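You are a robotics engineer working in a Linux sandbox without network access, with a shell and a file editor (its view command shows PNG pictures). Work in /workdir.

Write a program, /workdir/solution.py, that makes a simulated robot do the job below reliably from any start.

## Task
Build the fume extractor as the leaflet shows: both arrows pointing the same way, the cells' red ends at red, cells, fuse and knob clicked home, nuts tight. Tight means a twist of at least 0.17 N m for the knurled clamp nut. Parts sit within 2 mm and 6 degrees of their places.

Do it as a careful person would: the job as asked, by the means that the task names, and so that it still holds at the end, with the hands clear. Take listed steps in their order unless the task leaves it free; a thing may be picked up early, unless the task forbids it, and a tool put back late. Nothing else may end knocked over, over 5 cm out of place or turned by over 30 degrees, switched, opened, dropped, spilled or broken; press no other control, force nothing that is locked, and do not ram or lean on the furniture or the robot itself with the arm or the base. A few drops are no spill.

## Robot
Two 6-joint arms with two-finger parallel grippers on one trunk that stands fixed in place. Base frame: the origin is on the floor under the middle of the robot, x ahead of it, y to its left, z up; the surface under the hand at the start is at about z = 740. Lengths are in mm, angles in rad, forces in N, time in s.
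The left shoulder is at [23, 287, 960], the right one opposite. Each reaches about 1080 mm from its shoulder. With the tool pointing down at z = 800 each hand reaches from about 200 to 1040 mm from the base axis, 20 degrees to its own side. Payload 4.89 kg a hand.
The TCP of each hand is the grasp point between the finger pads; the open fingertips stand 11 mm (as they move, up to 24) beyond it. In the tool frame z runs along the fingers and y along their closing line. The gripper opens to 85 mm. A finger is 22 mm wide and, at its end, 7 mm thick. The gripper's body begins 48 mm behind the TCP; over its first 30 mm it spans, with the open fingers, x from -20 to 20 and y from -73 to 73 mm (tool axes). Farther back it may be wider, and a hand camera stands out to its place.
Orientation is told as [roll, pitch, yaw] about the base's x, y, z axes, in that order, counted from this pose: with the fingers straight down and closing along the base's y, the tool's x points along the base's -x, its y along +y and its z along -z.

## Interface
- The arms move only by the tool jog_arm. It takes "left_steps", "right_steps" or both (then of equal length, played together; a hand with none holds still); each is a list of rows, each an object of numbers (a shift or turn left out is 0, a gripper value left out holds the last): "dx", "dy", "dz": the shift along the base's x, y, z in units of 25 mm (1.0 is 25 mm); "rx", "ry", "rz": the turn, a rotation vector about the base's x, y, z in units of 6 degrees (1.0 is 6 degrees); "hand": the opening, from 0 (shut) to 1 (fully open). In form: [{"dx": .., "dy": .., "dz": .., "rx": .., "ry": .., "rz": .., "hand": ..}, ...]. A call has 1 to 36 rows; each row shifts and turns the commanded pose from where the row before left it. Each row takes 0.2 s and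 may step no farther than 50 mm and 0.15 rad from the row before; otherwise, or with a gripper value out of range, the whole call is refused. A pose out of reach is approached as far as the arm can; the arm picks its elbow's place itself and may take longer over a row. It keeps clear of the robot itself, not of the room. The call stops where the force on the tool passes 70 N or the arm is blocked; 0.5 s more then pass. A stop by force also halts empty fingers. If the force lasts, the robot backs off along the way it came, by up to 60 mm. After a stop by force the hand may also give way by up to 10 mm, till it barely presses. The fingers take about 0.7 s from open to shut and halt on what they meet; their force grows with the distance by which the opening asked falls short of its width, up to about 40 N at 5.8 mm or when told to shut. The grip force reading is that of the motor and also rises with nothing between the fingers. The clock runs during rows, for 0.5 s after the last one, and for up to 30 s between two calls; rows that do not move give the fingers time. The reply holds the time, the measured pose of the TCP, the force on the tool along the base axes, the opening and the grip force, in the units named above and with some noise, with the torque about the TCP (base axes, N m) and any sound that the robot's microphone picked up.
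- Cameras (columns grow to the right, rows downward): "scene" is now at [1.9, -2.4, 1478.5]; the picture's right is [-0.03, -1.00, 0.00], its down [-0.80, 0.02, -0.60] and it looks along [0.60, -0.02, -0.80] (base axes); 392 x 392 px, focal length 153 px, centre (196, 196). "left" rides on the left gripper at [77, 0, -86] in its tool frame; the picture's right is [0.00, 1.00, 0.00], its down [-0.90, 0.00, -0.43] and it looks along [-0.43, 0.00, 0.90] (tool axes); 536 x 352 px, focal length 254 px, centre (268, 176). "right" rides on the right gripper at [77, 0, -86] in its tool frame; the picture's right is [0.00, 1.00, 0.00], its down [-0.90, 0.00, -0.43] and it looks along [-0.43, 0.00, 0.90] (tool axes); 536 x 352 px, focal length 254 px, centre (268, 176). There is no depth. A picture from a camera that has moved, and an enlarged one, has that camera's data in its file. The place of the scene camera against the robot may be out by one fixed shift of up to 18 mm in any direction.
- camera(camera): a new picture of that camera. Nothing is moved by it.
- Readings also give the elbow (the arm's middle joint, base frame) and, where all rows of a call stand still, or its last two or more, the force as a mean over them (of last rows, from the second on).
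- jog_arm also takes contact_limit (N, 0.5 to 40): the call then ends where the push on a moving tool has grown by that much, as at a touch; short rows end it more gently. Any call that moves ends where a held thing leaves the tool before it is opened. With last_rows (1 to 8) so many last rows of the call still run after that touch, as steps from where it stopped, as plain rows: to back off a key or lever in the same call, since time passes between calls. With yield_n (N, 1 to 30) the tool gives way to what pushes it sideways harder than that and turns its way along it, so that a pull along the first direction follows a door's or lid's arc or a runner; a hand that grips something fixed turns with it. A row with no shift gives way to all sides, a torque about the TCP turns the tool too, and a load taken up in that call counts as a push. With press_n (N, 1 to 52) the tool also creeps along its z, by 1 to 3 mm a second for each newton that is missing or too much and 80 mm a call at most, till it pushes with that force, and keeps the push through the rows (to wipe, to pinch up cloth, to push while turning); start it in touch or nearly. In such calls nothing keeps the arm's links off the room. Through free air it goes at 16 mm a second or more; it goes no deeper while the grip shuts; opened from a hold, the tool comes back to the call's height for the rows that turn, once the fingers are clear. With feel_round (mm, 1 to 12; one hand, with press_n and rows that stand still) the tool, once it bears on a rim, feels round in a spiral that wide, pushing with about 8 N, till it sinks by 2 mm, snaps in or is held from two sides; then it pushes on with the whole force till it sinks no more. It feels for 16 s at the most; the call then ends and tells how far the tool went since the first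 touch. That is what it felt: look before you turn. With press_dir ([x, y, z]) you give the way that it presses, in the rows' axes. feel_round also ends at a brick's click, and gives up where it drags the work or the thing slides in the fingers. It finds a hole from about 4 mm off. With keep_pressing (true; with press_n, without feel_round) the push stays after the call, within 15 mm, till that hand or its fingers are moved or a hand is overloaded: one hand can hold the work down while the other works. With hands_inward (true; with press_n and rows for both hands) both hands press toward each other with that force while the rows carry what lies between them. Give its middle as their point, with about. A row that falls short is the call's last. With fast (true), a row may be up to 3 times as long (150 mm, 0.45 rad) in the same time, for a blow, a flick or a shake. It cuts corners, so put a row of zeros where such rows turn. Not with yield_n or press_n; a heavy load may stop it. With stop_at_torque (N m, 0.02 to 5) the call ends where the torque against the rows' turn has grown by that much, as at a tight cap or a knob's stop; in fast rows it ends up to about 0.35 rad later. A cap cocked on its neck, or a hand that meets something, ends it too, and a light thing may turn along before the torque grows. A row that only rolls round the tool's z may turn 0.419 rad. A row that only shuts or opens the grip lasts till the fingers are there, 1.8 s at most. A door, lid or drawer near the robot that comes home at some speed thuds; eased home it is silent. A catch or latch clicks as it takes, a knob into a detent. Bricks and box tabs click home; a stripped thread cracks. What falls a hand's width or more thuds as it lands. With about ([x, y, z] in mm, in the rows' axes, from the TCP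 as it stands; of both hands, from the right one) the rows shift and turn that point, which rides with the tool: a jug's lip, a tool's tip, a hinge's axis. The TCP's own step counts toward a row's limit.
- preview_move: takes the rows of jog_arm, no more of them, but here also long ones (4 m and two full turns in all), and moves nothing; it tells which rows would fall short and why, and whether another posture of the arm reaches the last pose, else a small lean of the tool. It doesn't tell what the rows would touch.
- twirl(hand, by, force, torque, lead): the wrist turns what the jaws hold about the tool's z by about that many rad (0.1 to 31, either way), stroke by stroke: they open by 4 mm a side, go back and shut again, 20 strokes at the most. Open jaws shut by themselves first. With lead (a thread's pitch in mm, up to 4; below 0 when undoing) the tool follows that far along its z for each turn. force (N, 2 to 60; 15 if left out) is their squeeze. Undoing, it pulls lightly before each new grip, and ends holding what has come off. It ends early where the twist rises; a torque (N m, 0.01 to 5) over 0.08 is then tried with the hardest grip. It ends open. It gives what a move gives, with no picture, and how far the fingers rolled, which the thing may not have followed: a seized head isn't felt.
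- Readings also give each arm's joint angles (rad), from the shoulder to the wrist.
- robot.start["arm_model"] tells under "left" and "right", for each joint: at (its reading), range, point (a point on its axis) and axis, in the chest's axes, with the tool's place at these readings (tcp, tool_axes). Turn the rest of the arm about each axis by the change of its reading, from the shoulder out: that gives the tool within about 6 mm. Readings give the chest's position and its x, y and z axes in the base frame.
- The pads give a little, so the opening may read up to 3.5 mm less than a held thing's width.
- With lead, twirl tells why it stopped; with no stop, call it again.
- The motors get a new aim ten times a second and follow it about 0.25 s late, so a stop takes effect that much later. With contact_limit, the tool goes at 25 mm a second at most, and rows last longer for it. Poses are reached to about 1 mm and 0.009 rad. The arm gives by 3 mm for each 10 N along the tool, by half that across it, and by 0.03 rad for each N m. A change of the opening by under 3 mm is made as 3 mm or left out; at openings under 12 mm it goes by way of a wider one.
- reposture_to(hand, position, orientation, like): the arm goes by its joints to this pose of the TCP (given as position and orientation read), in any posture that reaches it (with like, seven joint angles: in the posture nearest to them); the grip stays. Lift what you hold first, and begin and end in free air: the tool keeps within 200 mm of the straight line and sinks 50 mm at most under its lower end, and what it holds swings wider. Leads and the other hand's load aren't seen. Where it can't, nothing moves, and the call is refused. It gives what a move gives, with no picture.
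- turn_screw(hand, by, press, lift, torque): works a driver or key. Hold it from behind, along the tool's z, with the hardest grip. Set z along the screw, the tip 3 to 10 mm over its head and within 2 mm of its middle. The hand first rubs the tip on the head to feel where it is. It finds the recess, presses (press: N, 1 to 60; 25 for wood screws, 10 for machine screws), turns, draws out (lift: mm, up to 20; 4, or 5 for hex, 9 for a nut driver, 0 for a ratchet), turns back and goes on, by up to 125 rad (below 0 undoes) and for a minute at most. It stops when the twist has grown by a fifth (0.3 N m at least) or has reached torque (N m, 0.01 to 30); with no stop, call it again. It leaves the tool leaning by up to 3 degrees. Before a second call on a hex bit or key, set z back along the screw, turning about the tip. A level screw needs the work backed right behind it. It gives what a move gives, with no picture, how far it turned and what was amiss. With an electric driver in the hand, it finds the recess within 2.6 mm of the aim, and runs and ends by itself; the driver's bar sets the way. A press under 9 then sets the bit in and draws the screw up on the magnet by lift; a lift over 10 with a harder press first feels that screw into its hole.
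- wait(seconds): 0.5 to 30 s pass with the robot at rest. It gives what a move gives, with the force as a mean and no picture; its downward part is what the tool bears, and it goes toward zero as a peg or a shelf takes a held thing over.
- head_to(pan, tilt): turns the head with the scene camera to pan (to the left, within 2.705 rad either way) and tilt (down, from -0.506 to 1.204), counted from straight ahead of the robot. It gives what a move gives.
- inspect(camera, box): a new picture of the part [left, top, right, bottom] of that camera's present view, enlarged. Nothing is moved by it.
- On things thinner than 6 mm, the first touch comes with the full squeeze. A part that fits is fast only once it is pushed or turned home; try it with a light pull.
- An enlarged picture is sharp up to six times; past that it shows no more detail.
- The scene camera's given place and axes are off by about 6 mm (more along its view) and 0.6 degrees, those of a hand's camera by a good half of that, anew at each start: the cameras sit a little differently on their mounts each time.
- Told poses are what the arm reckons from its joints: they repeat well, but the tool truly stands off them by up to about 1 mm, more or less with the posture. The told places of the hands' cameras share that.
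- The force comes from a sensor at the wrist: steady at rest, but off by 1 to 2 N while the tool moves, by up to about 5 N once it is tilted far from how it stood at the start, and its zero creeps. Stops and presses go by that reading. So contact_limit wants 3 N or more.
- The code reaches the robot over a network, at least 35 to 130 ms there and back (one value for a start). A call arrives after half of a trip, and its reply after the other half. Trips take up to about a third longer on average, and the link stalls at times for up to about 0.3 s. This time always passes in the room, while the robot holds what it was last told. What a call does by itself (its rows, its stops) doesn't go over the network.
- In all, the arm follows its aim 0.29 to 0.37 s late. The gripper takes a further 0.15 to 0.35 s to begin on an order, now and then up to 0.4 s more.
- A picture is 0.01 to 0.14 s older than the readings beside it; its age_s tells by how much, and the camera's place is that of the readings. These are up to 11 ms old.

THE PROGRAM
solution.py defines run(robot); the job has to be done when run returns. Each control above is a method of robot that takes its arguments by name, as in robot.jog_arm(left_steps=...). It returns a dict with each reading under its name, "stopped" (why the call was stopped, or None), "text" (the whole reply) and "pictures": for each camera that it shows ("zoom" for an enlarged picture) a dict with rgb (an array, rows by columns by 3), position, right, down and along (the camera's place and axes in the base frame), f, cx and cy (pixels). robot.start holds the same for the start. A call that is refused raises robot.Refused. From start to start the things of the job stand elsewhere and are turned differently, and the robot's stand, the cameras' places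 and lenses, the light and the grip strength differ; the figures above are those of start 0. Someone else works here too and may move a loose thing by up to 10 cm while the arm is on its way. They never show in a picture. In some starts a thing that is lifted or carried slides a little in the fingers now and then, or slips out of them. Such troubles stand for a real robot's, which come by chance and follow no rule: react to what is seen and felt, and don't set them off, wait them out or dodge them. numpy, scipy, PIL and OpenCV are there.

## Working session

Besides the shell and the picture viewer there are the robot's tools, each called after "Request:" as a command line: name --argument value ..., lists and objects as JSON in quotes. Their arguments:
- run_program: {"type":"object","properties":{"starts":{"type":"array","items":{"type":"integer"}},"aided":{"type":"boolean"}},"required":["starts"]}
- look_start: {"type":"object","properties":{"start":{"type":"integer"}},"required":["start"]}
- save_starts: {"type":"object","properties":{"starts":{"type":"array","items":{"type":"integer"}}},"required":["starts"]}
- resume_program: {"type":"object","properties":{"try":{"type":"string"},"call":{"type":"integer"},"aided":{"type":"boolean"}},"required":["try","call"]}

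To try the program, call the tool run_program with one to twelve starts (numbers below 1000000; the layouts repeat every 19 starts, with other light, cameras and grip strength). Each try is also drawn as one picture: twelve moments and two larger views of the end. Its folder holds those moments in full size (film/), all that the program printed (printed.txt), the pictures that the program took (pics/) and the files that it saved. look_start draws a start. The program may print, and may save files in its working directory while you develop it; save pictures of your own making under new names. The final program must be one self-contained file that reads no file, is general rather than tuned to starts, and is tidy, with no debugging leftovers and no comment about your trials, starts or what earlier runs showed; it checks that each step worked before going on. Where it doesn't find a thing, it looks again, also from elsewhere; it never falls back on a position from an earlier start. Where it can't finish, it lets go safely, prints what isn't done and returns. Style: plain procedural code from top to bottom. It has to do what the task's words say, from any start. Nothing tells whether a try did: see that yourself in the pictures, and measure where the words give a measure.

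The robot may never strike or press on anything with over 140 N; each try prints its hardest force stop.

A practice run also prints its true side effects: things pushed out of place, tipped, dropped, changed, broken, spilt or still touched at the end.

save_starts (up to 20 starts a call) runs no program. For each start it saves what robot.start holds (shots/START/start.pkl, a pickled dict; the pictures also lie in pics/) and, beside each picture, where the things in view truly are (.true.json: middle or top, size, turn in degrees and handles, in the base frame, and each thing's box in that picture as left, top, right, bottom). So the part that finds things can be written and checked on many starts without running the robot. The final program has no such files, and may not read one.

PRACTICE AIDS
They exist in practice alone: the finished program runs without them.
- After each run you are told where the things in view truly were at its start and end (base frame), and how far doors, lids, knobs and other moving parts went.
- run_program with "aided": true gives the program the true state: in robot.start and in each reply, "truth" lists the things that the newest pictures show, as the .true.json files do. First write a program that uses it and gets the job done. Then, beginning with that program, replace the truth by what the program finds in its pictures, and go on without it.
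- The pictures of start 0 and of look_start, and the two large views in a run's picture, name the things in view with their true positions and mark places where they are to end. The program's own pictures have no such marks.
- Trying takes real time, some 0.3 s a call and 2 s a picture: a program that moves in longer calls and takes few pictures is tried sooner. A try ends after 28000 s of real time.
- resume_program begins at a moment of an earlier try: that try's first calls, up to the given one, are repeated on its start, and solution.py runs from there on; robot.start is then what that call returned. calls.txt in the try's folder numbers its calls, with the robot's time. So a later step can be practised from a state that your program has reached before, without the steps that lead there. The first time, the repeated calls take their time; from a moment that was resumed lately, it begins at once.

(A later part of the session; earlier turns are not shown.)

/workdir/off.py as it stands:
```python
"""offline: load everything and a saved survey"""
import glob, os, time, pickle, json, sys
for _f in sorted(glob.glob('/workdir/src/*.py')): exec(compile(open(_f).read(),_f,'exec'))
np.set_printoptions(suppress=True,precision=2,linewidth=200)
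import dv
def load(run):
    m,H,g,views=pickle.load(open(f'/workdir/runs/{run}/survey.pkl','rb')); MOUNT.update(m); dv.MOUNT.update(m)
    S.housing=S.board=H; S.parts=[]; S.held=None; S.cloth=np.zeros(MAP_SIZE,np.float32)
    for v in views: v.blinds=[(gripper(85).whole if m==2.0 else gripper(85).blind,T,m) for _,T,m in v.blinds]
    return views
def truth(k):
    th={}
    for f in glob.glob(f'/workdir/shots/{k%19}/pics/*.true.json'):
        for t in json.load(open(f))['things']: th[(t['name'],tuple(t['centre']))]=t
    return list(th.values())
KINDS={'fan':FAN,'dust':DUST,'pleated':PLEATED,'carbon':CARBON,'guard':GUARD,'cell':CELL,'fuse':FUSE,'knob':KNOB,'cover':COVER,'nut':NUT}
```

```bash
cd /workdir && cat src/f_start.py
```

```text
def find_housing():
    """The housing's pose, if a hand's camera shows it from where it is."""
    paint = [("orange", *skin(HOUSING.corners[0])), ("black", *skin(HOUSING.corners[1]))]
    for view in sorted((picture(hand) for hand in SIDE), key=lambda view: -tint(view, "orange").sum()):
        pixel = biggest_blob(cv2.morphologyEx(tint(view, "orange"), cv2.MORPH_OPEN, np.ones((3, 3))))
        if pixel is not None:
            place = on_level(view, pixel, TABLE + 30) - 20 * Z
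            rough = [match(HOUSING, paint, frame(place) @ turn(Z, yaw), [view], 5, (9, 9, 2)) for yaw in range(0, 360, 6)]
            T = match(HOUSING, paint, max(rough, key=lambda r: r[0])[1], [view], 2, (3, 3, 4))[1]
            found = fit(HOUSING, T, [view], (5, 5, 5, 0.5, 0.5, 3))
            if found.support > 0.25:
                return found.T
    return None


def wake(robot):
    S.robot, S.now, S.working, S.held, S.parts, S.misses, S.clicks = robot, robot.start, "right", None, [], [], 0
    S.offset, S.sites = {hand: np.zeros(3) for hand in SIDE}, {}
    S.cloth = np.zeros(MAP_SIZE, np.float32)
    S.gain = {hand: 190 / np.median(np.reshape(robot.start["pictures"][hand]["rgb"][:200], (-1, 3)), 0) for hand in SIDE}
    MOUNT.update({hand: np.eye(4) for hand in SIDE})


def get_ready():
    """Finds the housing and trues both cameras on it. Tells whether that worked."""
    pads = {hand: [pads_seen(hand)] for hand in SIDE}
    S.housing = S.board = np.eye(4)
    for hand in SIDE:
        true_camera(hand, pads[hand], [])
    found = find_housing()
    for ahead, aside in ((560, 180), (460, 260), (660, 260)):
        if found is None:
            for hand in SIDE:
                move(hand, shift(ahead, SIDE[hand] * aside, TABLE + 380) @ DOWN, rest=2)
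            found = find_housing()
    if found is None:
        return False
    S.housing = S.board = found
    for hand in SIDE:
        sightings = []
        for yaw, tilt in ((-90, 0), (-45, 15), (0, 0), (45, 15), (90, 0)):
            goal = aimed(carry(S.housing, 30 * Z), 240, yaw, tilt)
            if in_free_air(obstacles(), hand, goal, 85) and travel(hand, goal, rest=3):
                sightings.append(housing_in(picture(hand, carry(S.housing, HOUSING.hull), 10), 2.0, (3, 3, 3, 1, 1, 1)))
        sightings = [sighting for sighting in sightings if sighting.support > 0.3]
        if len(sightings) < 2:
            return False
        pads[hand].append(pads_seen(hand))
        true_camera(hand, [p for p in pads[hand] if p.support > 0.3], sightings)
    return True


# ---------------------------------------------------------------- finding the loose parts

LOOKOUTS = [(10, -170, 70), (-110, 0, 0), (10, 170, -70), (-190, -200, -20), (-190, 200, 20),
            (50, 0, 110), (50, 0, -110), (60, 280, 10), (60, -280, -10), (-260, 0, 90)]
SEARCH_ORDER = [CELL, CARBON, DUST, COVER, FAN, KNOB, FUSE, NUT, PLEATED, GUARD]
SURE, FAIR, POOR = 0.7, 0.5, 0.3  # how well a find agrees with the pictures


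def loose_parts():
    return [part for part in S.parts if not part.built]


def lose(part, last):
    """Notes that it is no longer known where the part is."""
    part.T, part.worth, part.last = None, 0.0, last


def silhouette(view, models, grow=2):
    """Where the view shows these models."""
    mask, eye = np.zeros(view.rgb.shape[:2], np.uint8), inv(eye_of(view))
    for model, T, *_ in models:
        for corners in model.corners:
            corners = carry(T, corners)
            if carry(eye, corners)[:, 2].min() > 5:
                cv2.fillConvexPoly(mask, cv2.convexHull(np.clip(project(view, corners), -9999, 9999).astype(np.int32)), 1)
    return cv2.dilate(mask, np.ones((2 * grow + 1,) * 2)) > 0


def cloth_in(view):
    """Large coloured patches that are no part of the kit."""
    mask = (tint(view, "cloth") > tint(view, "blue")) & ~silhouette(view, things() + view.blinds)
    width = int(view.f * 22 / (view.told[2, 3] - table_height()))
    seeds = cv2.erode(mask.astype(np.uint8), np.ones((width, width))) > 0
    labels = cv2.connectedComponents(cv2.morphologyEx(mask.astype(np.uint8), cv2.MORPH_OPEN, np.ones((5, 5))))[1]
    return np.isin(labels, labels[seeds]) & (labels > 0)


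def map_cloth(views):
    """Notes where cloth lies about, as heaps that rise from their edges."""
    places = map_places(np.arange(0, MAP_SIZE[0], 2), np.arange(0, MAP_SIZE[1], 2))
    points = np.dstack([places, np.full(places.shape[:2], table_height() + 3)])
    yes, no = np.zeros((2, *places.shape[:2]), bool)
    for view in views:
        pixels = project(view, points)
        shown = inside(view, pixels) & (sample(silhouette(view, things()[2:] + view.blinds).astype(np.uint8), pixels) == 0)
        cloth = sample(cloth_in(view).astype(np.uint8), pixels) > 0
        yes, no = yes | shown & cloth, no | shown & ~cloth
    inward = 2 * cv2.distanceTransform((yes & ~no).astype(np.uint8), cv2.DIST_L2, 3)
    S.cloth = cv2.resize(np.minimum(1.3 * inward, 75), MAP_SIZE[::-1])


def lying_at(kind, rests, origin, ray, heights):
    """The poses in which the part might lie with its middle on a line that runs down from the origin:
    on what is under its middle, and on what it would meet first."""
    middles = origin + ray * np.arange(1200.0)[:, None]
    middles, poses = middles[middles[:, 2] < table_height() + 150], []
    for rest in rests:
        points = carry(rest, kind.crust - kind.middle)
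        under = np.argmax(middles[:, 2] + points[:, 2].min() < heights[map_cell(middles)] + 1)
        swept = middles[under::-4, None] + points
        back = 4 * np.flatnonzero((swept[..., 2] < heights[map_cell(swept)]).any(1)).max(initial=0)
        poses += [frame(middles[under] - up * ray) @ rest @ frame(-kind.middle) for up in (0, back)[:1 + (back > 15)]]
    return poses


def edge_on(kind, T, view):
    """Whether this is a plate seen from its edge, when any rib looks like it."""
    return bool(kind.thick) and abs(T[:3, 1] @ unit(T[:3, 3] - view.told[:3, 3])) < 0.3


def taken(point, within):
    """Whether a known part has its middle near the point."""
    return any(np.linalg.norm(carry(part.T, part.kind.middle) - point) < within for part in S.parts if part.T is not None)


def missed(kind, T):
    """Whether a close look has found no such part there."""
    return any(other is kind and np.linalg.norm(point - carry(T, kind.middle)) < 10 for other, point in S.misses)


def free_berths(kind):
    """The poses that a part has in those of the board's places for it which hold no known part."""
    return [S.board @ T for T in kind.berths if not taken(carry(S.board @ T, kind.middle), 20)]


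def in_sight(view, points):
    """The share of the points that lie in the picture and behind no gripper."""
    return len(unhidden(view, points, np.arange(len(points)), ())) / len(points)


def signs_of(kind, view, in_housing):
    """How much each place of the view stands out by the part's colour, or for a colourless one by edges, where nothing known is."""
    colour, width = kind.paint[0][0], kind.size * view.f / (view.told[2, 3] - table_height())
    known = things()[2:] + view.blinds
    if not in_housing and colour not in ("purple", "yellow", "green", "blue"):
        known += [(HOUSING, S.housing)]
    free = ~silhouette(view, known) & (cv2.dilate(cloth_in(view).astype(np.uint8), np.ones((5, 5))) == 0)
    if colour not in ("plain", "pale"):
        inner, outer = (cv2.GaussianBlur(tint(view, colour) * free, (0, 0), share * width) for share in (0.25, 0.6))
        return inner - outer, width
    free &= ~silhouette(view, [(RAISED, S.board)], 3)
    edges = np.array([cv2.GaussianBlur(np.clip(facing, 0, None) * free, (0, 0), 0.35 * width) for facing in edge_maps(view, 1)])
    return 4 * np.minimum(edges[:4], edges[4:]).max(0), width


def likely_poses(kind, view, in_housing, fallen, room):
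    """Sets of rough poses to try: where such a part was last or is kept, then the places where the view suggests one."""
    signs, width = signs_of(kind, view, in_housing)
    lasts, peaks = [part.last for part in loose_parts() if part.kind is kind and part.last is not None], []
    yield from ([T] for T in lasts + free_berths(kind))
    for v, u in np.argwhere((signs > 0.03) & (signs == cv2.dilate(signs, np.ones((int(0.6 * width),) * 2)))):
        place = on_level(view, (u + 0.5, v + 0.5), table_height() + 15)
        x, y, _ = carry(inv(S.board), place)
        away = min((np.linalg.norm(place[:2] - T[:2, 3]) for T in lasts), default=0)
        if -410 < x < 220 and abs(y) < 450:
            peaks.append((signs[v, u] * np.exp(-(away / 300) ** 2), (u + 0.5, v + 0.5)))
    for _, pixel in sorted(peaks, reverse=True)[:0 if kind.thick and not lasts and not in_housing else 5]:
        poses = lying_at(kind, kind.tumbles if fallen else kind.rests, *sight(view, pixel), room[0])
        yield [T for T in poses if not edge_on(kind, T, view)]


def resting(kind, T, view, room):
    """One view tells little of distance: slides the pose along the line of sight till the part rests on something, and rates it there."""
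    points, floor = carry(T, kind.crust), cv2.erode(room[0], np.ones((5, 5)))
    ray = unit(carry(T, kind.middle) - eye_of(view)[:3, 3])
    for slide in sorted(range(-90, 91), key=abs):
        x, y = map_cell(points + slide * ray)
        heights = points[:, 2] + slide * ray[2]
        if np.mean(heights < floor[x, y] - 0.5) < 0.04 and (heights - room[2, x, y]).min() < 0.5:
            break
    level = frame(kind.middle, T[:3, :3].T)
    found = settle(kind, frame(slide * ray) @ T, [view], things(), (2, 2, 0.1, 3, 3, 3), (1.5, 1, 0.6), level)
    found.worth *= min(1.0, in_sight(view, carry(found.T, kind.crust)) / 0.9) ** 3
    return found


def seek(kind, view, in_housing, fallen):
    """Tries to recognise the doubtful parts of a kind in enlarged pictures of the likely places; if fallen, in any pose."""
    parts = [part for part in loose_parts() if part.kind is kind and part.worth < SURE]
    finds = [SimpleNamespace(T=part.T, worth=part.worth) for part in parts if part.T is not None]
    for part in parts:
        part.T, part.worth = None, 0.0
    room = obstacles()
    for poses in likely_poses(kind, view, in_housing, fallen, room):
        middle, coarse = carry(poses[0], kind.middle), fallen and len(poses) > 1
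        spots = middle + kind.size / 4 * box(-1, 1, -1, 1, -0.7, 0.7)
        sure = [np.linalg.norm(carry(found.T, kind.middle) - middle) for found in finds if found.worth >= SURE]
        if len(sure) >= len(parts):
            break
        if min(sure, default=99) > 14 and in_sight(view, spots) == 1 and not taken(middle, 8):
            close = picture(view.camera, spots, (0.85 if coarse else 0.5) * kind.size + 8)
            fits = [resting(kind, found.T, close, room) for found in recognise(kind, poses, [close], things(), 6, coarse)]
            for found in fits:
                found.worth /= 1 + edge_on(kind, found.T, view)
            if len(poses) == 1:
                fits.append(resting(kind, poses[0], close, room))
            finds.append(best_of(fits))
    for found in sorted(finds, key=lambda found: -found.worth):
        if parts and not missed(kind, found.T) and not taken(carry(found.T, kind.middle), 12):
            if found.worth > FAIR:
                part = parts.pop(0)
                part.T, part.worth = found.T, found.worth
            elif found.worth > POOR:
                S.guesses.append((found.worth, kind, found.T))


def survey(wanted):
    """Looks for all loose parts anew; for those of the wanted kind, from as many places as it takes."""
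    views, S.guesses = [], []
    fallen = any(part.kind is wanted and part.last is not None for part in loose_parts())
    for part in loose_parts():
        lose(part, part.last if part.T is None else part.T)
    for count, (x, y, yaw) in enumerate(LOOKOUTS):
        doubtful = [part.kind for part in loose_parts() if part.worth < (SURE if count < 3 else FAIR)]
        kinds = [kind for kind in SEARCH_ORDER if (count < 5 or kind is wanted) and any(kind is other for other in doubtful)]
        point = carry(S.board, (x, y, 0))
        hand, goal = hand_for(point), aimed(point, 380, yaw, -10)
        if (kinds or count < 3) and posture(hand, goal).good and travel(hand, goal, FULL_OPENING, rest=2):
            views.append(picture(hand))
            for kind in kinds:
                seek(kind, views[-1], count >= 3, kind is wanted and (fallen or count >= 5))
        if count == 2:
            map_cloth(views)
    guesses = sorted((guess for guess in S.guesses if guess[1] is wanted), key=lambda guess: -guess[0])
    for _, _, T in guesses[:4]:
        missing = [part for part in loose_parts() if part.T is None and part.kind is wanted]
        if missing and not missed(wanted, T):
            missing[0].T = T
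            study(missing[0], FAIR)
    if not guesses:
        S.misses.clear()


def steadied(kind, T):
    """The pose of a small part, set level if it is so within what can be measured."""
    up = max((side * T[:3, k] for side in (-1, 1) for k in range(3)), key=lambda axis: axis[2])
    if kind.size > 30 or angle(up, Z) > 2.5:
        return T
    return about(carry(T, kind.middle), nudge(np.r_[0, 0, 0, np.cross(up, Z)]), T)


def sound(kind, fits, room):
    """The best of the fits, those counting half that sink into something or float."""
    floor = cv2.erode(room[0] - S.cloth, np.ones((15, 15)))
    for found in fits:
        points = carry(found.T, kind.crust)
        x, y = map_cell(points)
        found.worth /= 1 + ((points[:, 2] - floor[x, y]).min() < -4 or (points[:, 2] - room[3, x, y]).min() > 5)
    return best_of(fits)


def study(part, least):
    """Measures the part from close by. Tells whether it is there, with at least this agreement."""
    kind, others, first, room = part.kind, things(part), part.T, obstacles(part)
    for _ in range(2):
        middle, views = carry(part.T, kind.middle), look_at(part)
        if not views:
            break
        found = sound(kind, [settle(kind, part.T, views, others)] + recognise(kind, [part.T], views, others, 3), room)
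        for rests in (kind.rests, kind.tumbles):
            if rests is kind.rests or found.worth < 0.6:
                rough = lying_at(kind, rests, middle + 200 * Z, -Z, room[0]) + [shift(z=up) @ part.T for up in (-12, 12, 24)]
                other = sound(kind, recognise(kind, rough, views, others, 5, rests is kind.tumbles), room)
                found = other if other.worth > found.worth + 0.03 else found
        part.T, part.worth = steadied(kind, found.T), found.worth
        if found.worth < POOR or found.worth > 0.8 or np.linalg.norm(carry(part.T, kind.middle) - middle) < 5:
            break
    T, worth = part.T, part.worth
    lose(part, first if part.last is None else part.last)
    if not views or worth < least or taken(carry(T, kind.middle), 8):
        S.misses.append((kind, carry(first, kind.middle)))
        return False
    part.T, part.worth, part.last = T, worth, T
    return True
```

```bash
cd /workdir && cat src/g_plan.py src/h_jobs.py
```

```text
# ---------------------------------------------------------------- choosing how to take a part and set it down

BACK = 14.0  # how far the fingers go in and out along their length
PUSH = hold(np.zeros(3), X, -Z, 0)[0]


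def levelled(kind, T):
    """The pose of a lying round part, rolled so that its x axis is level."""
    if kind.round_about is None or kind is NUT or abs(T[2, :3] @ kind.round_about) > 0.7:
        return T
    return min((T @ turn(kind.round_about, degrees) for degrees in range(180)), key=lambda rolled: abs(rolled[2, 0]))


def variants(kind, T):
    return [T @ same for same in kind.alike]


def best_reach(room, hand, poses, way, shorts):
    """The easiest of the part's poses to have the hand at, with the fingers shut on it and open beside it.
    shorts: how far above that pose the hand may stay."""
    options, best = [], SimpleNamespace(cost=np.inf)
    for P in poses:
        T = P @ way.G
        arm = posture(hand, T) if T[2, 2] < -np.cos(np.radians(63)) else None
        if arm is not None and arm.good and posture(hand, shift(z=70) @ T).good:
            camera_low = max(0.0, -T[2, 0])
            cost = angle(T[:3, 2], -Z) / 8 + 6 * camera_low + arm.angles[3] ** 2 / 2 + max(0.0, arm.span - 700) / 25
            options.append((cost, P, T))
    for cost, P, T in sorted(options, key=lambda option: option[0]):
        if cost + 2 >= best.cost:
            break
        for short, gap in itertools.product(shorts, (6, 4, 2.5)):
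            at, wide = shift(z=short) @ T, max(12, round(way.width + 2 * gap)) if way.width else 0
            total = cost + 2 * short + 6 - gap
            if total + 2 >= best.cost:
                continue
            fingers = np.r_[gripper(round(way.width)).fingers, gripper(wide).fingers]
            if clearance(room, carry(at, fingers)) < 0.2:
                continue
            beside = min(clearance(room, carry(shift(z=3) @ at, fingers)),
                         clearance(room, carry(at @ shift(z=-BACK), gripper(wide).fingers)))
            body = min(arm_clearance(room, hand, pose, wide) for pose in (at, at @ shift(z=-BACK)))
            total += 7 / np.clip(beside, 0.1, 3.5) + max(0.0, 6 - body)
            if beside > 0.5 and body >= 2 and total < best.cost:
                best = SimpleNamespace(cost=total, P=P, short=short, wide=wide)
    return best


def spare_holds(kind, T):
    """All manner of holds on a part as it lies at T, good only for moving it to a better place."""
    holds, up, points = [], T[2, :3], kind.crust - kind.middle
    for closing in (X, Y, Z):
        across, ahead = points @ closing, unit(np.cross(closing, up))
        if abs(closing @ up) > 0.6 or np.ptp(across) > 70:
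            continue
        high, half = np.cross(ahead, closing), np.abs(points @ ahead).max()
        faces = [kind.crust[side * across > (side * across).max() - 0.3] for side in (-1, 1)]
        ground, height = kind.middle + (points @ high).min() * high, np.ptp(points @ high)
        rises = (1.3,) if height < 8 else (1.3, height / 3, height - 8)
        for degrees, side, along, rise in itertools.product((0, 30, 55), (-1, 1), np.linspace(6 - half, half + 16, 7), rises):
            for way in leaning(ground + rise * high + side * along * ahead, closing, high, side * ahead, degrees,
                               np.ptp(across), degrees / 6, height < 8):
                tip = way.G @ shift(z=fingertip(way.width))
                pressed = [p[(np.abs(p[:, 0]) < PAD_HALF - 1) & (p[:, 2] < -0.5) & (p[:, 2] > -35)]
                           for p in (carry(inv(tip), face) for face in faces)]
                if all(len(p) > 1 and np.ptp(p, axis=0).max() > 3.5 for p in pressed):
                    lever = np.vstack(pressed).mean(0) - carry(inv(tip), kind.middle)
                    way.cost, way.give = way.cost + np.hypot(lever[0], lever[2]), 0
                    holds.append(way)
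    return sorted(holds, key=lambda way: way.cost)


def best_plan(part, poses, goals, shorts, holds):
    """The best hand and hold for bringing the part from one of its like poses to one of the goals, or None."""
    room, best, least = obstacles(part), None, np.inf
    for way, hand in itertools.product(holds, SIDE):
        cost = way.cost + 2 * (S.working != hand) + 6 * sum(way is failed for failed in part.failed)
        if cost + 7 < least:
            take = best_reach(room, hand, poses, way, range(way.give + 1))
            cost += take.cost
            if cost + 4 < least:
                cost += best_reach(room, hand, goals, way, shorts).cost
                if cost < least:
                    best, least = SimpleNamespace(cost=cost, hand=hand, way=way, take=take), cost
    return best


def free_place(part):
    """A roomy place on the table in front of the board, in easy reach of both arms."""
    space = cv2.distanceTransform((obstacles(part)[0] < table_height() + 1).astype(np.uint8), cv2.DIST_L2, 3)
    places = carry(S.board, [(x, y, -BOARD) for x in (-230, -260, -290) for y in range(-200, 201, 25)])
    return max(places, key=lambda place: min(space[map_cell(place)], 75) - 0.1 * np.linalg.norm(place[:2] - (480, 0)))


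def resting_poses(part, up):
    """Poses in which a part can be set down with this axis up. On its side, its top is to point away from the robot."""
    kind = part.kind
    if kind.thick and up is Z:
        return [T for berth in free_berths(kind) for T in variants(kind, berth)]
    rest = upright(up) @ frame(-kind.middle)
    place = frame(free_place(part) - Z * carry(rest, kind.model.hull)[:, 2].min())
    yaws = (0,) if up is kind.round_about else range(120, 241, 30) if up is X else range(0, 360, 30)
    return [T for yaw in yaws for T in variants(kind, place @ turn(Z, yaw) @ rest)]


# ---------------------------------------------------------------- taking, holding and letting go

def grips(hand, width):
    return max(1.2, width - 4.5) < reading(hand, "opening") < width + 2.5


def close_in(hand, grasp, way, wide):
    """Brings the open fingers round the part; for a flat part, till they are just clear of the ground."""
    move(hand, grasp @ shift(z=-BACK), stride=10)
    if not way.low:
        return not move(hand, grasp, stride=3, rest=2, contact_limit=6) or np.linalg.norm((tool(hand) - grasp)[:3, 3]) < 2
    growth = fingertip(way.width) - fingertip(wide)
    touch = grasp @ shift(z=growth)
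    if move(hand, shift(z=2) @ touch, stride=3, rest=2, contact_limit=8):
        return False
    move(hand, shift(z=-5) @ touch, stride=0.5, contact_limit=3)
    move(hand, shift(z=0.6) @ tool(hand) @ shift(z=-growth), rest=1)
    return True


def take(part, plan):
    """Picks the part up. Where it has been moved meanwhile, or is missed, the hand comes away empty."""
    hand, way, kind, lifted = plan.hand, plan.way, part.kind, shift(z=plan.take.short)
    if not approach(hand, lifted @ plan.take.P @ way.G @ shift(z=-BACK - 6), plan.take.wide):
        return False
    view = picture(hand, carry(part.T, kind.model.hull), 8)
    level = frame(kind.middle, plan.take.P[:3, :3].T)
    found = settle(kind, plan.take.P, [view], things(part), (1, 1, 0.3, 0.3, 0.3, 1), pivot=level)
    if found.worth < 0.4 * part.worth:
        return False
    if close_in(hand, lifted @ found.T @ way.G, way, plan.take.wide):
        set_grip(hand, 0)
    if not grips(hand, way.width):
        let_go(plan.take.wide)
        return False
    G = inv(found.T) @ tool(hand)
    S.held = SimpleNamespace(kind=kind, hand=hand, width=way.width, G=G @ shift(y=inv(G)[1] @ [*kind.middle, 1]))
    lose(part, found.T)
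    return not move(hand, shift(z=22) @ tool(hand), stride=6) and grips(hand, way.width)


def check_hold():
    """Measures in new pictures how the part sits in the fingers. Tells whether it is still there."""
    held, kind, hand = S.held, S.held.kind, S.held.hand
    if not grips(hand, held.width):
        return False
    hull, others = carry(held_pose(), kind.model.hull), things()
    views = [picture(hand, hull, 9)] + side_views(hull)
    pads = tool(hand) @ shift(z=fingertip(held.width) - 5)
    slid = [about(pads[:3, 3], turn(pads[:3, 1], degrees), held_pose()) for degrees in range(-24, 25, 4)]
    rough = max((match(kind.model, kind.paint, T, views, 1.2, (8, 0, 8), others, pads[:3, :3]) for T in slid), key=lambda r: r[0])[1]
    kept, moved = (settle(kind, T, views, others, play * np.array([1, 0.4, 1, 0.6, 2.5, 0.6]), pivot=inv(T) @ pads)
                   for T, play in ((held_pose(), 0.4), (rough, 1.5)))
    found = moved if moved.worth > kept.worth + 0.02 else kept
    if found.worth > 0.2:
        held.G = inv(found.T) @ tool(hand)
    return found.worth > 0.2


def let_go(wide):
    S.held = None
    set_grip(S.working, wide)
    move(S.working, tool(S.working) @ shift(z=-BACK), stride=7)


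def put_down(part):
    """Sets down whatever is in the fingers, the right way up if the hand can manage that."""
    held, hand, kind = S.held, S.held.hand, part.kind
    room, wide = obstacles(), min(FULL_OPENING, opening(hand) + 12)
    if reading(hand, "opening") > 1.2:
        for up in kind.ups:
            reach = best_reach(room, hand, resting_poses(part, up), held, range(0, 12, 2))
            if reach.cost < np.inf and travel(hand, shift(z=40) @ reach.P @ held.G):
                wide = max(reach.wide, opening(hand) + 5)
                break
        else:
            travel(hand, frame(free_place(part) + 80 * Z - held_pose()[:3, 3]) @ tool(hand))
        points = carry(held_pose(), kind.crust)
        gap = (points[:, 2] - room[0][map_cell(points)]).min() if up is not Z or not kind.thick else 40
        if gap < 7 or not move(hand, shift(z=6 - gap) @ tool(hand), stride=5, rest=2, contact_limit=8):
            move(hand, shift(z=-14) @ tool(hand), stride=1, contact_limit=3)
    points = carry(held_pose(), kind.crust)
    fall = 0 if grips(hand, held.width) else (points[:, 2] - room[0][map_cell(points)]).min()
    part.T = part.last = shift(z=-fall) @ held_pose()
    let_go(wide)


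def best_shove(part, hand):
    """The tool's first and last pose for pushing the part from the side to where it has the most room."""
    room, crowded, fingers = obstacles(part), obstacles(), gripper(0).fingers
    points, floor = carry(shift(z=1.5) @ part.T, part.kind.crust), cv2.erode(room[0], np.ones((3, 3)))
    foot = np.r_[points.mean(0)[:2], points[:, 2].min()]
    space = cv2.distanceTransform((room[0] < foot[2]).astype(np.uint8), cv2.DIST_L2, 3)
    options = []
    for heading, spin, aside in itertools.product(spins(Z, 24), spins(Z, 4), (0, -6, 6)):
        way = heading[:3, 0]
        behind = (frame(foot) @ heading @ shift(((points - foot) @ way).min() - gap, aside) @ spin @ PUSH.G for gap in (8, 10, 13))
        start = next((T for T in behind if clearance(crowded, carry(T, fingers)) > 1.2), None)
        for length in range(0, 0 if start is None else 60, 5):
            T, moved = frame(length * way) @ start, points + length * way
            if ((moved[:, 2] < floor[map_cell(moved)]).any() or floor[map_cell(moved.mean(0))] < floor[map_cell(foot)] - 2
                    or clearance(room, carry(T, fingers)) < 1 or arm_clearance(room, hand, T, 0) < 2):
                break
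            gain = min(space[map_cell(moved)].min(), 25) - length / 20 - abs(aside) / 3 - abs(posture(hand, T).angles[3])
            options += [(gain, start, T)] * (length >= 10)
    return max(options, key=lambda option: option[0], default=(0, None, None))[1:]


def shove(part):
    """Pushes a part that the fingers cannot get round into the open. Tells whether it found a way."""
    hand = hand_for(part.T[:3, 3])
    start, end = best_shove(part, hand)
    if start is not None and approach(hand, start, 0):
        move(hand, end, stride=2, contact_limit=5)
        part.T = frame((tool(hand) - start)[:3, 3] * (1, 1, 0)) @ part.T
        move(hand, frame(BACK * Z - 3 * unit((end - start)[:3, 3])) @ tool(hand), stride=7)
    return start is not None


def moving_plan(part):
    """A plan for setting the part down in the open, as near to the right way up as can be, or None."""
    kind, T = part.kind, levelled(part.kind, part.T)
    for spare, up in itertools.product((False, True), kind.ups):
        poses, holds = ([T], spare_holds(kind, T)) if spare else (variants(kind, T), kind.holds)
        plan = best_plan(part, poses, resting_poses(part, up), range(3), holds)
        if plan is not None:
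            return plan
    return None


def in_the_way(part):
    """A loose neighbour without which the part could be moved, or None."""
    for other in loose_parts():
        T = other.T
        if other is not part and T is not None and cdist(carry(T, other.kind.crust), carry(part.T, part.kind.crust)).min() < 40:
            other.T = None
            plan = moving_plan(part)
            other.T = T
            if plan is not None:
                return other
    return None


def rearrange(part):
    """Turns over or moves a part that cannot be built in from where it lies, or else its neighbour. Tells whether it found a way."""
    moved, plan = part, moving_plan(part)
    if plan is None:
        moved = in_the_way(part)
        plan = moving_plan(moved) if moved is not None and study(moved, FAIR) else None
    if plan is None:
        return shove(part)
    if not take(moved, plan):
        moved.failed.append(plan.way)
    if S.held is not None:
        put_down(moved)
    return True


# ---------------------------------------------------------------- building a part in

def step(name, kind, seat, entry, rest=0.0, shorts=(0,), force=0):
    """seat: the part's place in the housing's axes. entry: how high above it the part first meets its guides.
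    rest: how high it sits before it is fastened. shorts: how far above the seat it may be let go. force: what clicks it home."""
    return SimpleNamespace(name=name, kind=kind, seat=seat, entry=entry, rest=rest, shorts=shorts, force=force,
                           fast=False, pushes=0)


def slot_step(name, kind, slot):
    return step(name, kind, shift(DUCT_X, SLOTS[slot][0], 34), 61, shorts=range(0, 30 if kind.thick else 7))


STEPS = [slot_step("fan", FAN, 1), slot_step("dust filter", DUST, 4), slot_step("pleated filter", PLEATED, 3),
         slot_step("carbon filter", CARBON, 2), slot_step("outlet guard", GUARD, 0), slot_step("inlet guard", GUARD, 5),
         step("inner cell", CELL, shift(*HOLDERS[0], 17) @ shift(y=0.7), 15, 7, range(0, 7, 2), 16),
         step("outer cell", CELL, shift(*HOLDERS[1], 17) @ shift(y=0.7), 15, 7, range(0, 7, 2), 16),
         step("fuse", FUSE, shift(*SOCKET, 25.6), 6.5, 1.2, range(3), 26),
         step("knob", KNOB, shift(*SHAFT, 25.2), 10.1, 1, range(3), 16),
         step("cover", COVER, shift(DUCT_X, 0, 65.3), 8.5),
         step("near nut", NUT, shift(*STUDS[0], 69.3), 5, 3.8), step("far nut", NUT, shift(*STUDS[1], 69.3), 5, 3.8)]
TIGHT = 0.24


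def height_over(seat):
    middle = S.held.kind.middle
    return carry(inv(S.housing) @ held_pose(), middle)[2] - carry(seat, middle)[2]


def line_up(seat, height):
    """Brings the held part to a height above its seat, and corrects by sight till it stands right over it."""
    hand, hull = S.held.hand, S.held.kind.model.hull
    for _ in range(4):
        goal = S.housing @ shift(z=height) @ seat @ S.held.G
        if move(hand, shift(z=4) @ goal, stride=10) or move(hand, goal, stride=4, rest=3):
            return False
        if not check_housing() or not check_hold():
            return False
        error = carry(inv(S.housing) @ held_pose(), hull) - carry(shift(z=height) @ seat, hull)
        if np.abs(error[:, :2]).max() < 0.4 and np.abs(error[:, 2]).max() < 1.2:
            break
    return True


def sink(seat, entry, lowest):
    """Lowers the held part into its guides till it meets something or has come down to the lowest height."""
    hand = S.held.hand
    for height, stride, limit in ((entry - 6, 1, 4), (lowest + 5, 4, 8), (lowest, 1, 4)):
        way_down = height_over(seat) - max(height, lowest)
        if way_down > 0.5 and move(hand, shift(z=-way_down) @ tool(hand), stride=stride, contact_limit=limit):
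            break
    return height_over(seat)


def coaxial(G):
    """Whether a nut held this way turns about its own axis with the wrist."""
    return angle(G[:3, 2], -Z) < 4 and np.linalg.norm((G @ [0, 0, fingertip(23) - 5, 1])[:2]) < 1.2


def put_in(part, job):
    """Carries the held part to its seat, fastens it if the hold allows, and lets go. Tells whether it got in."""
    held, hand = S.held, S.held.hand
    shorts = [*job.shorts, job.shorts[-1] + 1]
    put = best_reach(obstacles(), hand, variants(job.kind, S.housing @ job.seat), held, shorts)
    if put.cost == np.inf or not travel(hand, shift(z=job.entry + 16) @ put.P @ held.G, rest=2):
        return False
    if not check_housing() or not check_hold() or (job.kind is NUT and not coaxial(held.G)):
        return False
    near = [P for P in variants(job.kind, S.housing @ job.seat) if np.linalg.norm(difference(inv(P) @ held_pose())[3:]) < 0.6]
    put = best_reach(obstacles(), hand, near, held, shorts)
    if put.cost == np.inf:
        return False
    seat, lowest, clicks = inv(S.housing) @ put.P, put.short or -2, S.clicks
    for attempt in range(3):
        if not line_up(seat, job.entry + 3):
            return False
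        height = sink(seat, job.entry, lowest)
        if height > job.entry - 3 > job.rest and attempt and grips(hand, held.width):
            call("jog_arm", **{hand + "_steps": [STILL] * 3}, press_n=6, press_dir=[0, 0, -1], feel_round=2)
            press(hand, ())
            height = sink(seat, job.entry, lowest)
        if not grips(hand, held.width):
            return False
        if height < max(job.rest, put.short) + 2.5:
            break
        move(hand, shift(z=job.entry + 7 - height) @ tool(hand), stride=6)
    else:
        return False
    if job.kind is NUT:
        job.fast = screw_down(hand)
    elif S.clicks > clicks:
        job.fast = True
    elif job.force and put.short == 0 and angle(tool(hand)[:3, 2], -Z) < 32:
        job.fast = press(hand, (job.force, 26))
    part.T, job.pushes = S.housing @ seat, 0
    let_go(put.wide if job.kind is not NUT else opening(hand))
    return True


def bring(part, job):
    """Takes the part and builds it in, or else leaves it lying better. Tells whether there was any way to take it."""
    holds = [way for way in job.kind.holds if job.kind is not NUT or coaxial(way.G)]
    poses = variants(job.kind, levelled(job.kind, part.T))
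    plan = best_plan(part, poses, variants(job.kind, S.housing @ job.seat), job.shorts, holds)
    if plan is None:
        return rearrange(part)
    job.fast = False
    if not (take(part, plan) and put_in(part, job)):
        part.failed.append(plan.way)
        if S.held is not None:
            put_down(part)
    return True


def screw_down(hand):
    """Twirls the nut under the fingers. Tells whether it got tight."""
    for _ in range(4):
        stopped = call("twirl", hand=hand, by=24, torque=TIGHT, lead=0.8)["stopped"]
        if stopped:
            return "rose to the torque" in stopped
    return False


def fasten(part, job):
    """Comes back to a part that sits in its guides: screws a nut down, and pushes any other home with the shut fingers."""
    hand, room = S.working, obstacles(part)
    if job.kind is NUT:
        way, poses = NUT.holds[0], variants(NUT, S.housing @ shift(z=misfit(part, job)[1]) @ job.seat)
    else:
        top = np.r_[carry(part.T, job.kind.middle)[:2], carry(part.T, job.kind.model.hull)[:, 2].max()]
        way, poses = PUSH, [frame(top, S.housing[:3, :3]) @ spin for spin in spins(Z, 8)]
    reach = best_reach(room, hand, poses, way, range(2))
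    if reach.cost == np.inf or not approach(hand, reach.P @ way.G @ shift(z=-BACK if job.kind is NUT else -6), reach.wide):
        return
    if job.kind is NUT:
        job.fast = close_in(hand, reach.P @ way.G, way, reach.wide) and screw_down(hand)
    else:
        move(hand, tool(hand) @ shift(z=12), stride=1, contact_limit=4)
        press(hand, (job.force, 26, 36) if job.force else (8,))
        job.fast = True
    move(hand, tool(hand) @ shift(z=-BACK), stride=7)


def misfit(part, job):
    """How far the part is off its seat: sideways, upward, and in degrees."""
    kind, T = job.kind, inv(S.housing) @ part.T
    offset = carry(T, kind.middle) - carry(job.seat, kind.middle)
    if kind.round_about is not None:
        tilt = angle(T[:3, :3] @ kind.round_about, job.seat[:3, :3] @ kind.round_about)
    else:
        tilt = np.degrees(min(np.linalg.norm(difference(inv(job.seat) @ V)[3:]) for V in variants(kind, T)))
    return np.hypot(offset[0], offset[1]), offset[2], tilt


def build_in(job):
    """Goes on from whatever it sees till a part sits fast in the seat. Tells whether it does."""
    searches = 0
    for _ in range(16):
        parts = [part for part in loose_parts() if part.kind is job.kind]
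        if any(part.T is None for part in parts) and searches < 6:
            searches += 1
            survey(job.kind)
        parts = [part for part in parts if part.T is not None]
        if not parts and searches == 6:
            return False
        part = min(parts, key=lambda part: len(part.failed) + (misfit(part, job)[0] > 5) * 99, default=None)
        if part is None or not study(part, 0.55 if searches < 3 else 0.4):
            continue
        if misfit(part, job)[0] < 10:
            check_housing()
        sideways, up, tilt = misfit(part, job)
        if sideways < 2.5 and up < 1.5 and tilt < 5 and (job.fast or not job.rest):
            part.built = True
            return True
        if sideways < 3 and tilt < 15 and up < max(job.rest + 2.5, job.entry - 6) and job.pushes < 3:
            job.pushes += 1
            fasten(part, job)
        elif not bring(part, job) or (part.T is not None and misfit(part, job)[0] > 3 and len(part.failed) % 4 == 3):
            lose(part, part.T)
    return False


def run(robot):
    wake(robot)
    if not get_ready():
        print("Not done: nothing is built, for the housing was not found.")
        return
    S.parts = [SimpleNamespace(kind=job.kind, T=None, last=None, worth=0.0, built=False, failed=[]) for job in STEPS]
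    left = list(STEPS)
    while left and build_in(left[0]):
        left.pop(0)
    park(S.working)
    print("Not done: " + ", ".join(job.name for job in left) + "." if left else "The fume extractor is built.")
```

```bash
cd /workdir && cat devtail.py x6.py x0.py bench.py; time python3 bench.py 19 20 22 23
```

```text
# ======== development tail (not part of the final program)
import json as _json, os as _os, time as _time, pickle as _pickle, glob as _glob
from PIL import Image as _Image
np.set_printoptions(suppress=True, precision=2, linewidth=220)
_log = open('log.txt', 'w'); _N = SimpleNamespace(calls=0, pics=0, t0=_time.time())
def log(*a):
    print(f"[{S.now['time']:6.1f} c{_N.calls}]", *a, file=_log, flush=True)
def say(*a):
    log(*a); print(*a)
def d6(T): return difference(T) * [1, 1, 1, 57.3, 57.3, 57.3]
def brief(h, o):
    extra = [l for l in o['text'].split('\n') if l and not l.startswith(('left_', 'right_', 'time', 'chest', 'head', 'truth'))]
    p = carry(inv(S.housing), tool(h)[:3, 3]) if getattr(S, 'housing', None) is not None else 0
    extra = [l.split('; the commanded')[0] for l in extra if 'joints allow' not in l]
    return f"{h[0]} p={np.round(p,1)} o={np.degrees(o[h+'_orientation']).round(1)} F={o[h+'_contact_force']} M={o[h+'_ft_torque']} w={o[h+'_opening']} g={o[h+'_grip_force']} {' | '.join(extra)}"
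_call = call
def call(name, **a):
    o = _call(name, **a); _N.calls += 1
    if 'left_position' in o:
        h = a.get('hand') or ('left' if 'left_steps' in a else 'right' if 'right_steps' in a else S.working or 'left')
        opts = {k: (np.round(v, 2).tolist() if k == 'press_dir' else v) for k, v in a.items() if not k.endswith('steps') and k != 'hand'}
        log('  ', name, len(a.get(h + '_steps', [])), opts or '', brief(h, o))
    if name=='twirl': log('TWIRL',{k:v for k,v in o.items() if not k.startswith(('left_','right_','chest','head','pictures','text','truth'))})
    return o
def overlay(view, items, others=(), s=1.5):
    im = cv2.resize(np.ascontiguousarray(view.rgb).astype(np.uint8), None, fx=s, fy=s, interpolation=cv2.INTER_CUBIC)
    for k, (m, T) in enumerate(items):
        for u in project(view, carry(T, m.points[edges_in_view(m, T, view, others)])):
            cv2.circle(im, (int((u[0] * s - 0.5) * 16), int((u[1] * s - 0.5) * 16)), 12, [(0, 255, 0), (0, 255, 255), (255, 0, 255)][k % 3], -1, cv2.LINE_AA, 4)
    return im
def show(tag, views, items, others=()):
    _N.pics += 1
    name = f"o{_N.pics:03d}_{tag.replace(' ', '_')}.jpg"
    if views: _Image.fromarray(np.hstack([overlay(v, items, others) for v in views[:3]])).save(name, quality=88)
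    return name

def layout(): return int(_os.getcwd().split('start')[-1].split('_')[0])
KINDS={'fan':FAN,'dust':DUST,'pleated':PLEATED,'carbon':CARBON,'guard':GUARD,'cell':CELL,'fuse':FUSE,'knob':KNOB,'cover':COVER,'nut':NUT}
_settle=settle
def settle(kind,T,views,others,*a,**k):
    r=_settle(kind,T,views,others,*a,**k)
    if not getattr(_N,'quiet',0): log('settle',kind.name,f'w {r.worth:.2f} sup {r.support:.2f} col {r.colour:.2f} n {r.count} moved',d6(inv(T)@r.T),show(kind.name,views,[(kind.model,r.T)],others))
    return r
_rec=recognise
def recognise(kind,poses,views,others,*a,**k):
    _N.quiet=1; t=_time.time(); rs=_rec(kind,poses,views,others,*a,**k); _N.quiet=0; r=best_of(rs)
    if len(views)==1: return rs
    log('recognise',kind.name,len(views),f'w {r.worth:.2f} sup {r.support:.2f} col {r.colour:.2f} n {r.count} at',carry(inv(S.board)@r.T,kind.middle),'up',r.T[2,:3],f'{_time.time()-t:.1f}s',show('r_'+kind.name,views,[(kind.model,r.T)],others)); return rs
_rest=resting
def resting(kind,T,view,room):
    _N.quiet=1; r=_rest(kind,T,view,room); _N.quiet=0; r.kind=kind; r.view=view; return r
_best=best_of
def best_of(f):
    r=_best(f)
    if hasattr(r,'kind'): log('seek',r.kind.name,f'w {r.worth:.2f} sup {r.support:.2f} col {r.colour:.2f} n {r.count} at',carry(inv(S.board)@r.T,r.kind.middle),'up',r.T[2,:3],show('s_'+r.kind.name,[r.view],[(r.kind.model,r.T)],things()) if r.worth>0.3 else '')
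    return r
_hs=housing_in
def housing_in(v,*a):
    r=_hs(v,*a); log('housing',v.camera,round(r.support,2),d6(inv(S.housing)@r.T)); return r
_bp=best_plan
def best_plan(part,*a,**k):
    t=_time.time(); p=_bp(part,*a,**k)
    log('plan',part.kind.name,f'{_time.time()-t:.1f}s',p and f'cost {p.cost:.1f} {p.hand} hold {([w is p.way for w in part.kind.holds]+[True]).index(True)}/{len(part.kind.holds)} take {p.take.cost:.1f} short {p.take.short} wide {p.take.wide}'); return p
_ch=check_hold
def check_hold():
    G=S.held.G; r=_ch(); log('hold',r,'change in tool',d6(inv(S.held.G)@G)); return r
_mf=misfit
def _trace(name,arg=lambda *a:'',loud=lambda r:False):
    f=globals()[name]
    def g(*a,**k):
        log('>>',name,arg(*a)); r=f(*a,**k); log('<<',name,r)
        if loud(r): _N.notes.append(f"{name}({arg(*a)})")
        if name=='survey' and sum(n.startswith('survey') for n in _N.notes)>getattr(_N,'most',6): raise SystemError('too many surveys')
        return r
    globals()[name]=g
_N.notes=[]; _pn=lambda p,*a:p.kind.name; _bad=lambda r:r is False; _any=lambda r:True
_trace('survey',lambda k:k.name,_any); _trace('study',_pn,_bad); _trace('take',_pn,_bad); _trace('put_in',_pn,_bad); _trace('put_down',_pn,_any); _trace('rearrange',_pn,_any)
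_trace('shove',_pn,_any); _trace('fasten',_pn,_any); _trace('line_up'); _trace('sink'); _trace('press'); _trace('screw_down')
_bi=build_in
def build_in(job):
    log('=======',job.name); before=[id(p) for p in S.parts if p.built]; r=_bi(job)
    new=[p for p in S.parts if p.built and id(p) not in before]
    log('======= done',job.name,r,new and np.round(_mf(new[0],job),2))
    _pickle.dump(dict(S={k:v for k,v in vars(S).items() if k not in('robot','parts')},parts=[{**vars(p),'kind':[n for n,k in KINDS.items() if k is p.kind][0],'failed':[]} for p in S.parts],MOUNT=MOUNT,start={k:v for k,v in S.robot.start.items()},calls=_N.calls),open(f'state{[j is job for j in STEPS].index(True)+1}.pkl','wb'))
    return r
_run=run
def run(robot):
    try: _run(robot)
    finally: print('t',round(S.now['time']),'real',round(_time.time()-_N.t0),'notes',' '.join(_N.notes))
# practice: let go of chosen parts on the way, to try the recovery
_rng = np.random.default_rng(layout()); _N.budget = None; _N.drops = set(); _N.most = 40
_call2 = call
def call(name, **a):
    if name == 'jog_arm' and _N.budget is not None and S.held is not None:
        key = S.held.hand + '_steps'; rows = a.get(key)
        if rows and ('contact_limit' in a or _N.budget < len(rows)):
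            k = 0 if 'contact_limit' in a else _N.budget; _N.budget = None
            rows = [dict(r) for r in rows[:k + 2]] if 'contact_limit' not in a else [dict(STILL)]
            rows[max(0, len(rows) - 2)]['hand'] = min(1.0, (S.held.width + 16) / 85)
            _call2('jog_arm', **{key: rows}); o = _call2('jog_arm', **{key: [{'hand': 0.0}]})
            log('DROPPED', S.held.kind.name); _N.notes.append('DROP(' + S.held.kind.name + ')')
            return {**o, 'stopped': 'dropped'}
        if rows: _N.budget -= len(rows)
    return _call2(name, **a)
_put_in2 = put_in
def put_in(part, job):
    k = [j is job for j in STEPS].index(True)
    if k in _N.drops: _N.drops.discard(k); _N.budget = int(_rng.integers(1, 15))
    r = _put_in2(part, job); _N.budget = None
    return r
def practise(robot, drops, todo=range(13)):
    import cProfile
    pr = cProfile.Profile(); pr.enable()
    wake(robot); _N.drops = set(drops)
    try:
        if not get_ready(): return
        S.parts = [SimpleNamespace(kind=job.kind, T=None, last=None, worth=0.0, built=False, failed=[]) for job in STEPS]
        print('FAILED', [STEPS[k].name for k in todo if not build_in(STEPS[k])])
        park(S.working)
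    finally:
        pr.disable(); pr.dump_stats('prof.out')
        print('t', round(S.now['time']), 'real', round(_time.time() - _N.t0), 'cpu', round(_time.process_time()), 'notes', ' '.join(n for n in _N.notes if not n.startswith(('fasten', 'put_down'))))

"""offline survey on saved mosaics: python3 bench.py start..."""
exec(open('/workdir/off.py').read())
from PIL import Image
NAMES={'wire guard':GUARD,'dust filter':DUST,'pleated filter':PLEATED,'carbon filter':CARBON,'fan insert':FAN,'duct cover':COVER,'lithium cell':CELL,'knurled clamp nut':NUT,'flat fuse':FUSE,'speed control knob':KNOB}
B=SimpleNamespace(v=None,pics=0,verbose='-v' in sys.argv,ims=[])
def setup(k):
    d=pickle.load(open(f'/workdir/runs/013_start{k}/mosaic.pkl','rb')); B.d=d; B.pics=0
    S.robot=SimpleNamespace(start=d['start']); S.now=d['start']; S.working='right'; S.held=None; S.misses=[]; S.offset=d['offset']; S.gain=d['gain']
    MOUNT.update(d['MOUNT']); dv.MOUNT.update(d['MOUNT']); S.housing=d['housing']; S.board=S.housing@shift(z=-FEET); S.cloth=np.zeros(MAP_SIZE,np.float32)
    S.parts=[SimpleNamespace(kind=kind,T=None,last=None,worth=0.0,built=False,failed=[]) for kind in SEARCH_ORDER+[CELL,NUT,GUARD]]
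def travel(hand,goal,*a,**k):
    for v in B.d['views']:
        x,y,yaw=v['look']
        if np.abs(aimed(carry(S.board,(x,y,0)),380,yaw,-10)-goal).max()<1.5:
            B.v=v; S.now=v['now']; S.working=v['hand']; B.big=cv2.imdecode(v['big'],1)
            for j in range(4):
                for i in range(4):
                    t=B.big[352*j:352*j+352,536*i:536*i+536]; t[:]=np.clip(t*(v['wide']['rgb'][88*j:88*j+88,134*i:134*i+134].mean((0,1))/t.mean((0,1))),0,255)
            if B.verbose: print('lookout',v['look'])
            return True
    return False
def hand_for(point):
    x,y,_=carry(inv(S.board),point)
    return next((v['hand'] for v in B.d['views'] if abs(v['look'][0]-x)+abs(v['look'][1]-y)<1),'left')
def call(name,camera=None,box=None):
    w=B.v['wide']; B.pics+=1
    if name=='camera': return {'pictures':{camera:w}}
    s=536/(box[2]-box[0]); M=np.array([[s/4,0,-box[0]*s+0.5*s/4-0.5],[0,s/4,-box[1]*s+0.5*s/4-0.5]])
    rgb=cv2.warpAffine(B.big,M,(536,352),flags=cv2.INTER_CUBIC)
    return {'pictures':{'zoom':{**w,'rgb':rgb,'f':w['f']*s,'cx':(w['cx']-box[0])*s,'cy':(w['cy']-box[1])*s}}}
def error(kind,T):
    m=carry(T,kind.middle); return min((m-np.array(t['centre']) for t in B.d['truth'] if NAMES.get(t['name']) is kind),key=np.linalg.norm)
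_best=best_of
def best_of(f):
    r=_best(f)
    if hasattr(r,'kind'):
        e=np.linalg.norm(error(r.kind,r.T)); B.all.append((r.kind.name,e<8,r.worth))
        if B.verbose: print(f'  {r.kind.name:15s} w {r.worth:.2f} sup {r.support:.2f} col {r.colour:.2f} n {r.count} err {e:5.1f} at',carry(inv(S.board)@r.T,r.kind.middle),r.T[2,:3])
        if (e<8)!=(r.worth>FAIR) and r.worth>0.25:
            im=dv.overlay(r.view,[(r.kind.model,r.T)],1,things()); cv2.putText(im,f'{B.k} {r.kind.name} w{r.worth:.2f} e{e:.0f}',(5,18),0,0.6,(255,255,0),2); B.ims.append(im)
    return r
_rest=resting
def resting(kind,T,view,room):
    r=_rest(kind,T,view,room); r.kind=kind; r.view=view; return r
if __name__=='__main__':
  for k in [a for a in sys.argv[1:] if a!='-v']:
    setup(k); B.all=[]; B.k=k; t=time.time(); survey(FAN)
    print(k,f'{time.time()-t:.0f}s pics {B.pics}',' '.join(f"{p.kind.name.split()[0]}:"+('MISSING' if p.T is None else f'{p.worth:.2f}/{np.linalg.norm(error(p.kind,p.T)):.1f}') for p in S.parts),
          '| false',[(n,round(float(w),2)) for n,ok,w in B.all if not ok and w>0.4],'| weak',[(n,round(float(w),2)) for n,ok,w in B.all if ok and w<0.5],flush=True)
  if B.ims: dv.sheet(B.ims[:12],f'/tmp/bench{sys.argv[1]}.png',3)
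19 30s pics 28 cell:0.72/2.7 carbon:0.84/2.1 dust:0.86/1.8 cover:0.73/5.1 fan:0.84/1.9 knob:0.72/0.2 fuse:0.94/5.6 nut:0.89/1.2 pleated:0.78/1.6 wire:0.80/0.4 cell:0.65/2.0 nut:0.76/1.3 wire:0.75/1.6 | false [] | weak [('fuse', 0.36)]
20 25s pics 23 cell:0.72/1.5 carbon:0.74/0.5 dust:0.85/1.1 cover:0.79/0.7 fan:0.91/1.0 knob:0.74/0.8 fuse:0.87/1.4 nut:0.89/1.4 pleated:0.77/1.2 wire:0.83/0.7 cell:0.72/1.2 nut:0.88/1.3 wire:0.76/1.1 | false [] | weak []
22 29s pics 25 cell:0.73/3.1 carbon:0.73/1.0 dust:0.82/0.7 cover:0.82/1.0 fan:0.80/0.8 knob:0.76/1.1 fuse:0.76/0.5 nut:0.89/0.5 pleated:0.77/0.5 wire:0.76/0.9 cell:0.70/2.3 nut:0.87/0.8 wire:0.76/0.6 | false [] | weak [('fan', 0.23)]
23 20s pics 23 cell:0.77/2.2 carbon:0.75/1.2 dust:0.86/1.6 cover:0.81/1.2 fan:0.83/1.5 knob:0.77/0.6 fuse:0.73/1.1 nut:0.90/1.0 pleated:0.80/1.3 wire:0.81/1.1 cell:0.74/3.1 nut:0.88/1.3 wire:0.80/1.2 | false [] | weak []
real	1m48.178s
user	1m46.454s
sys	0m1.235s
```

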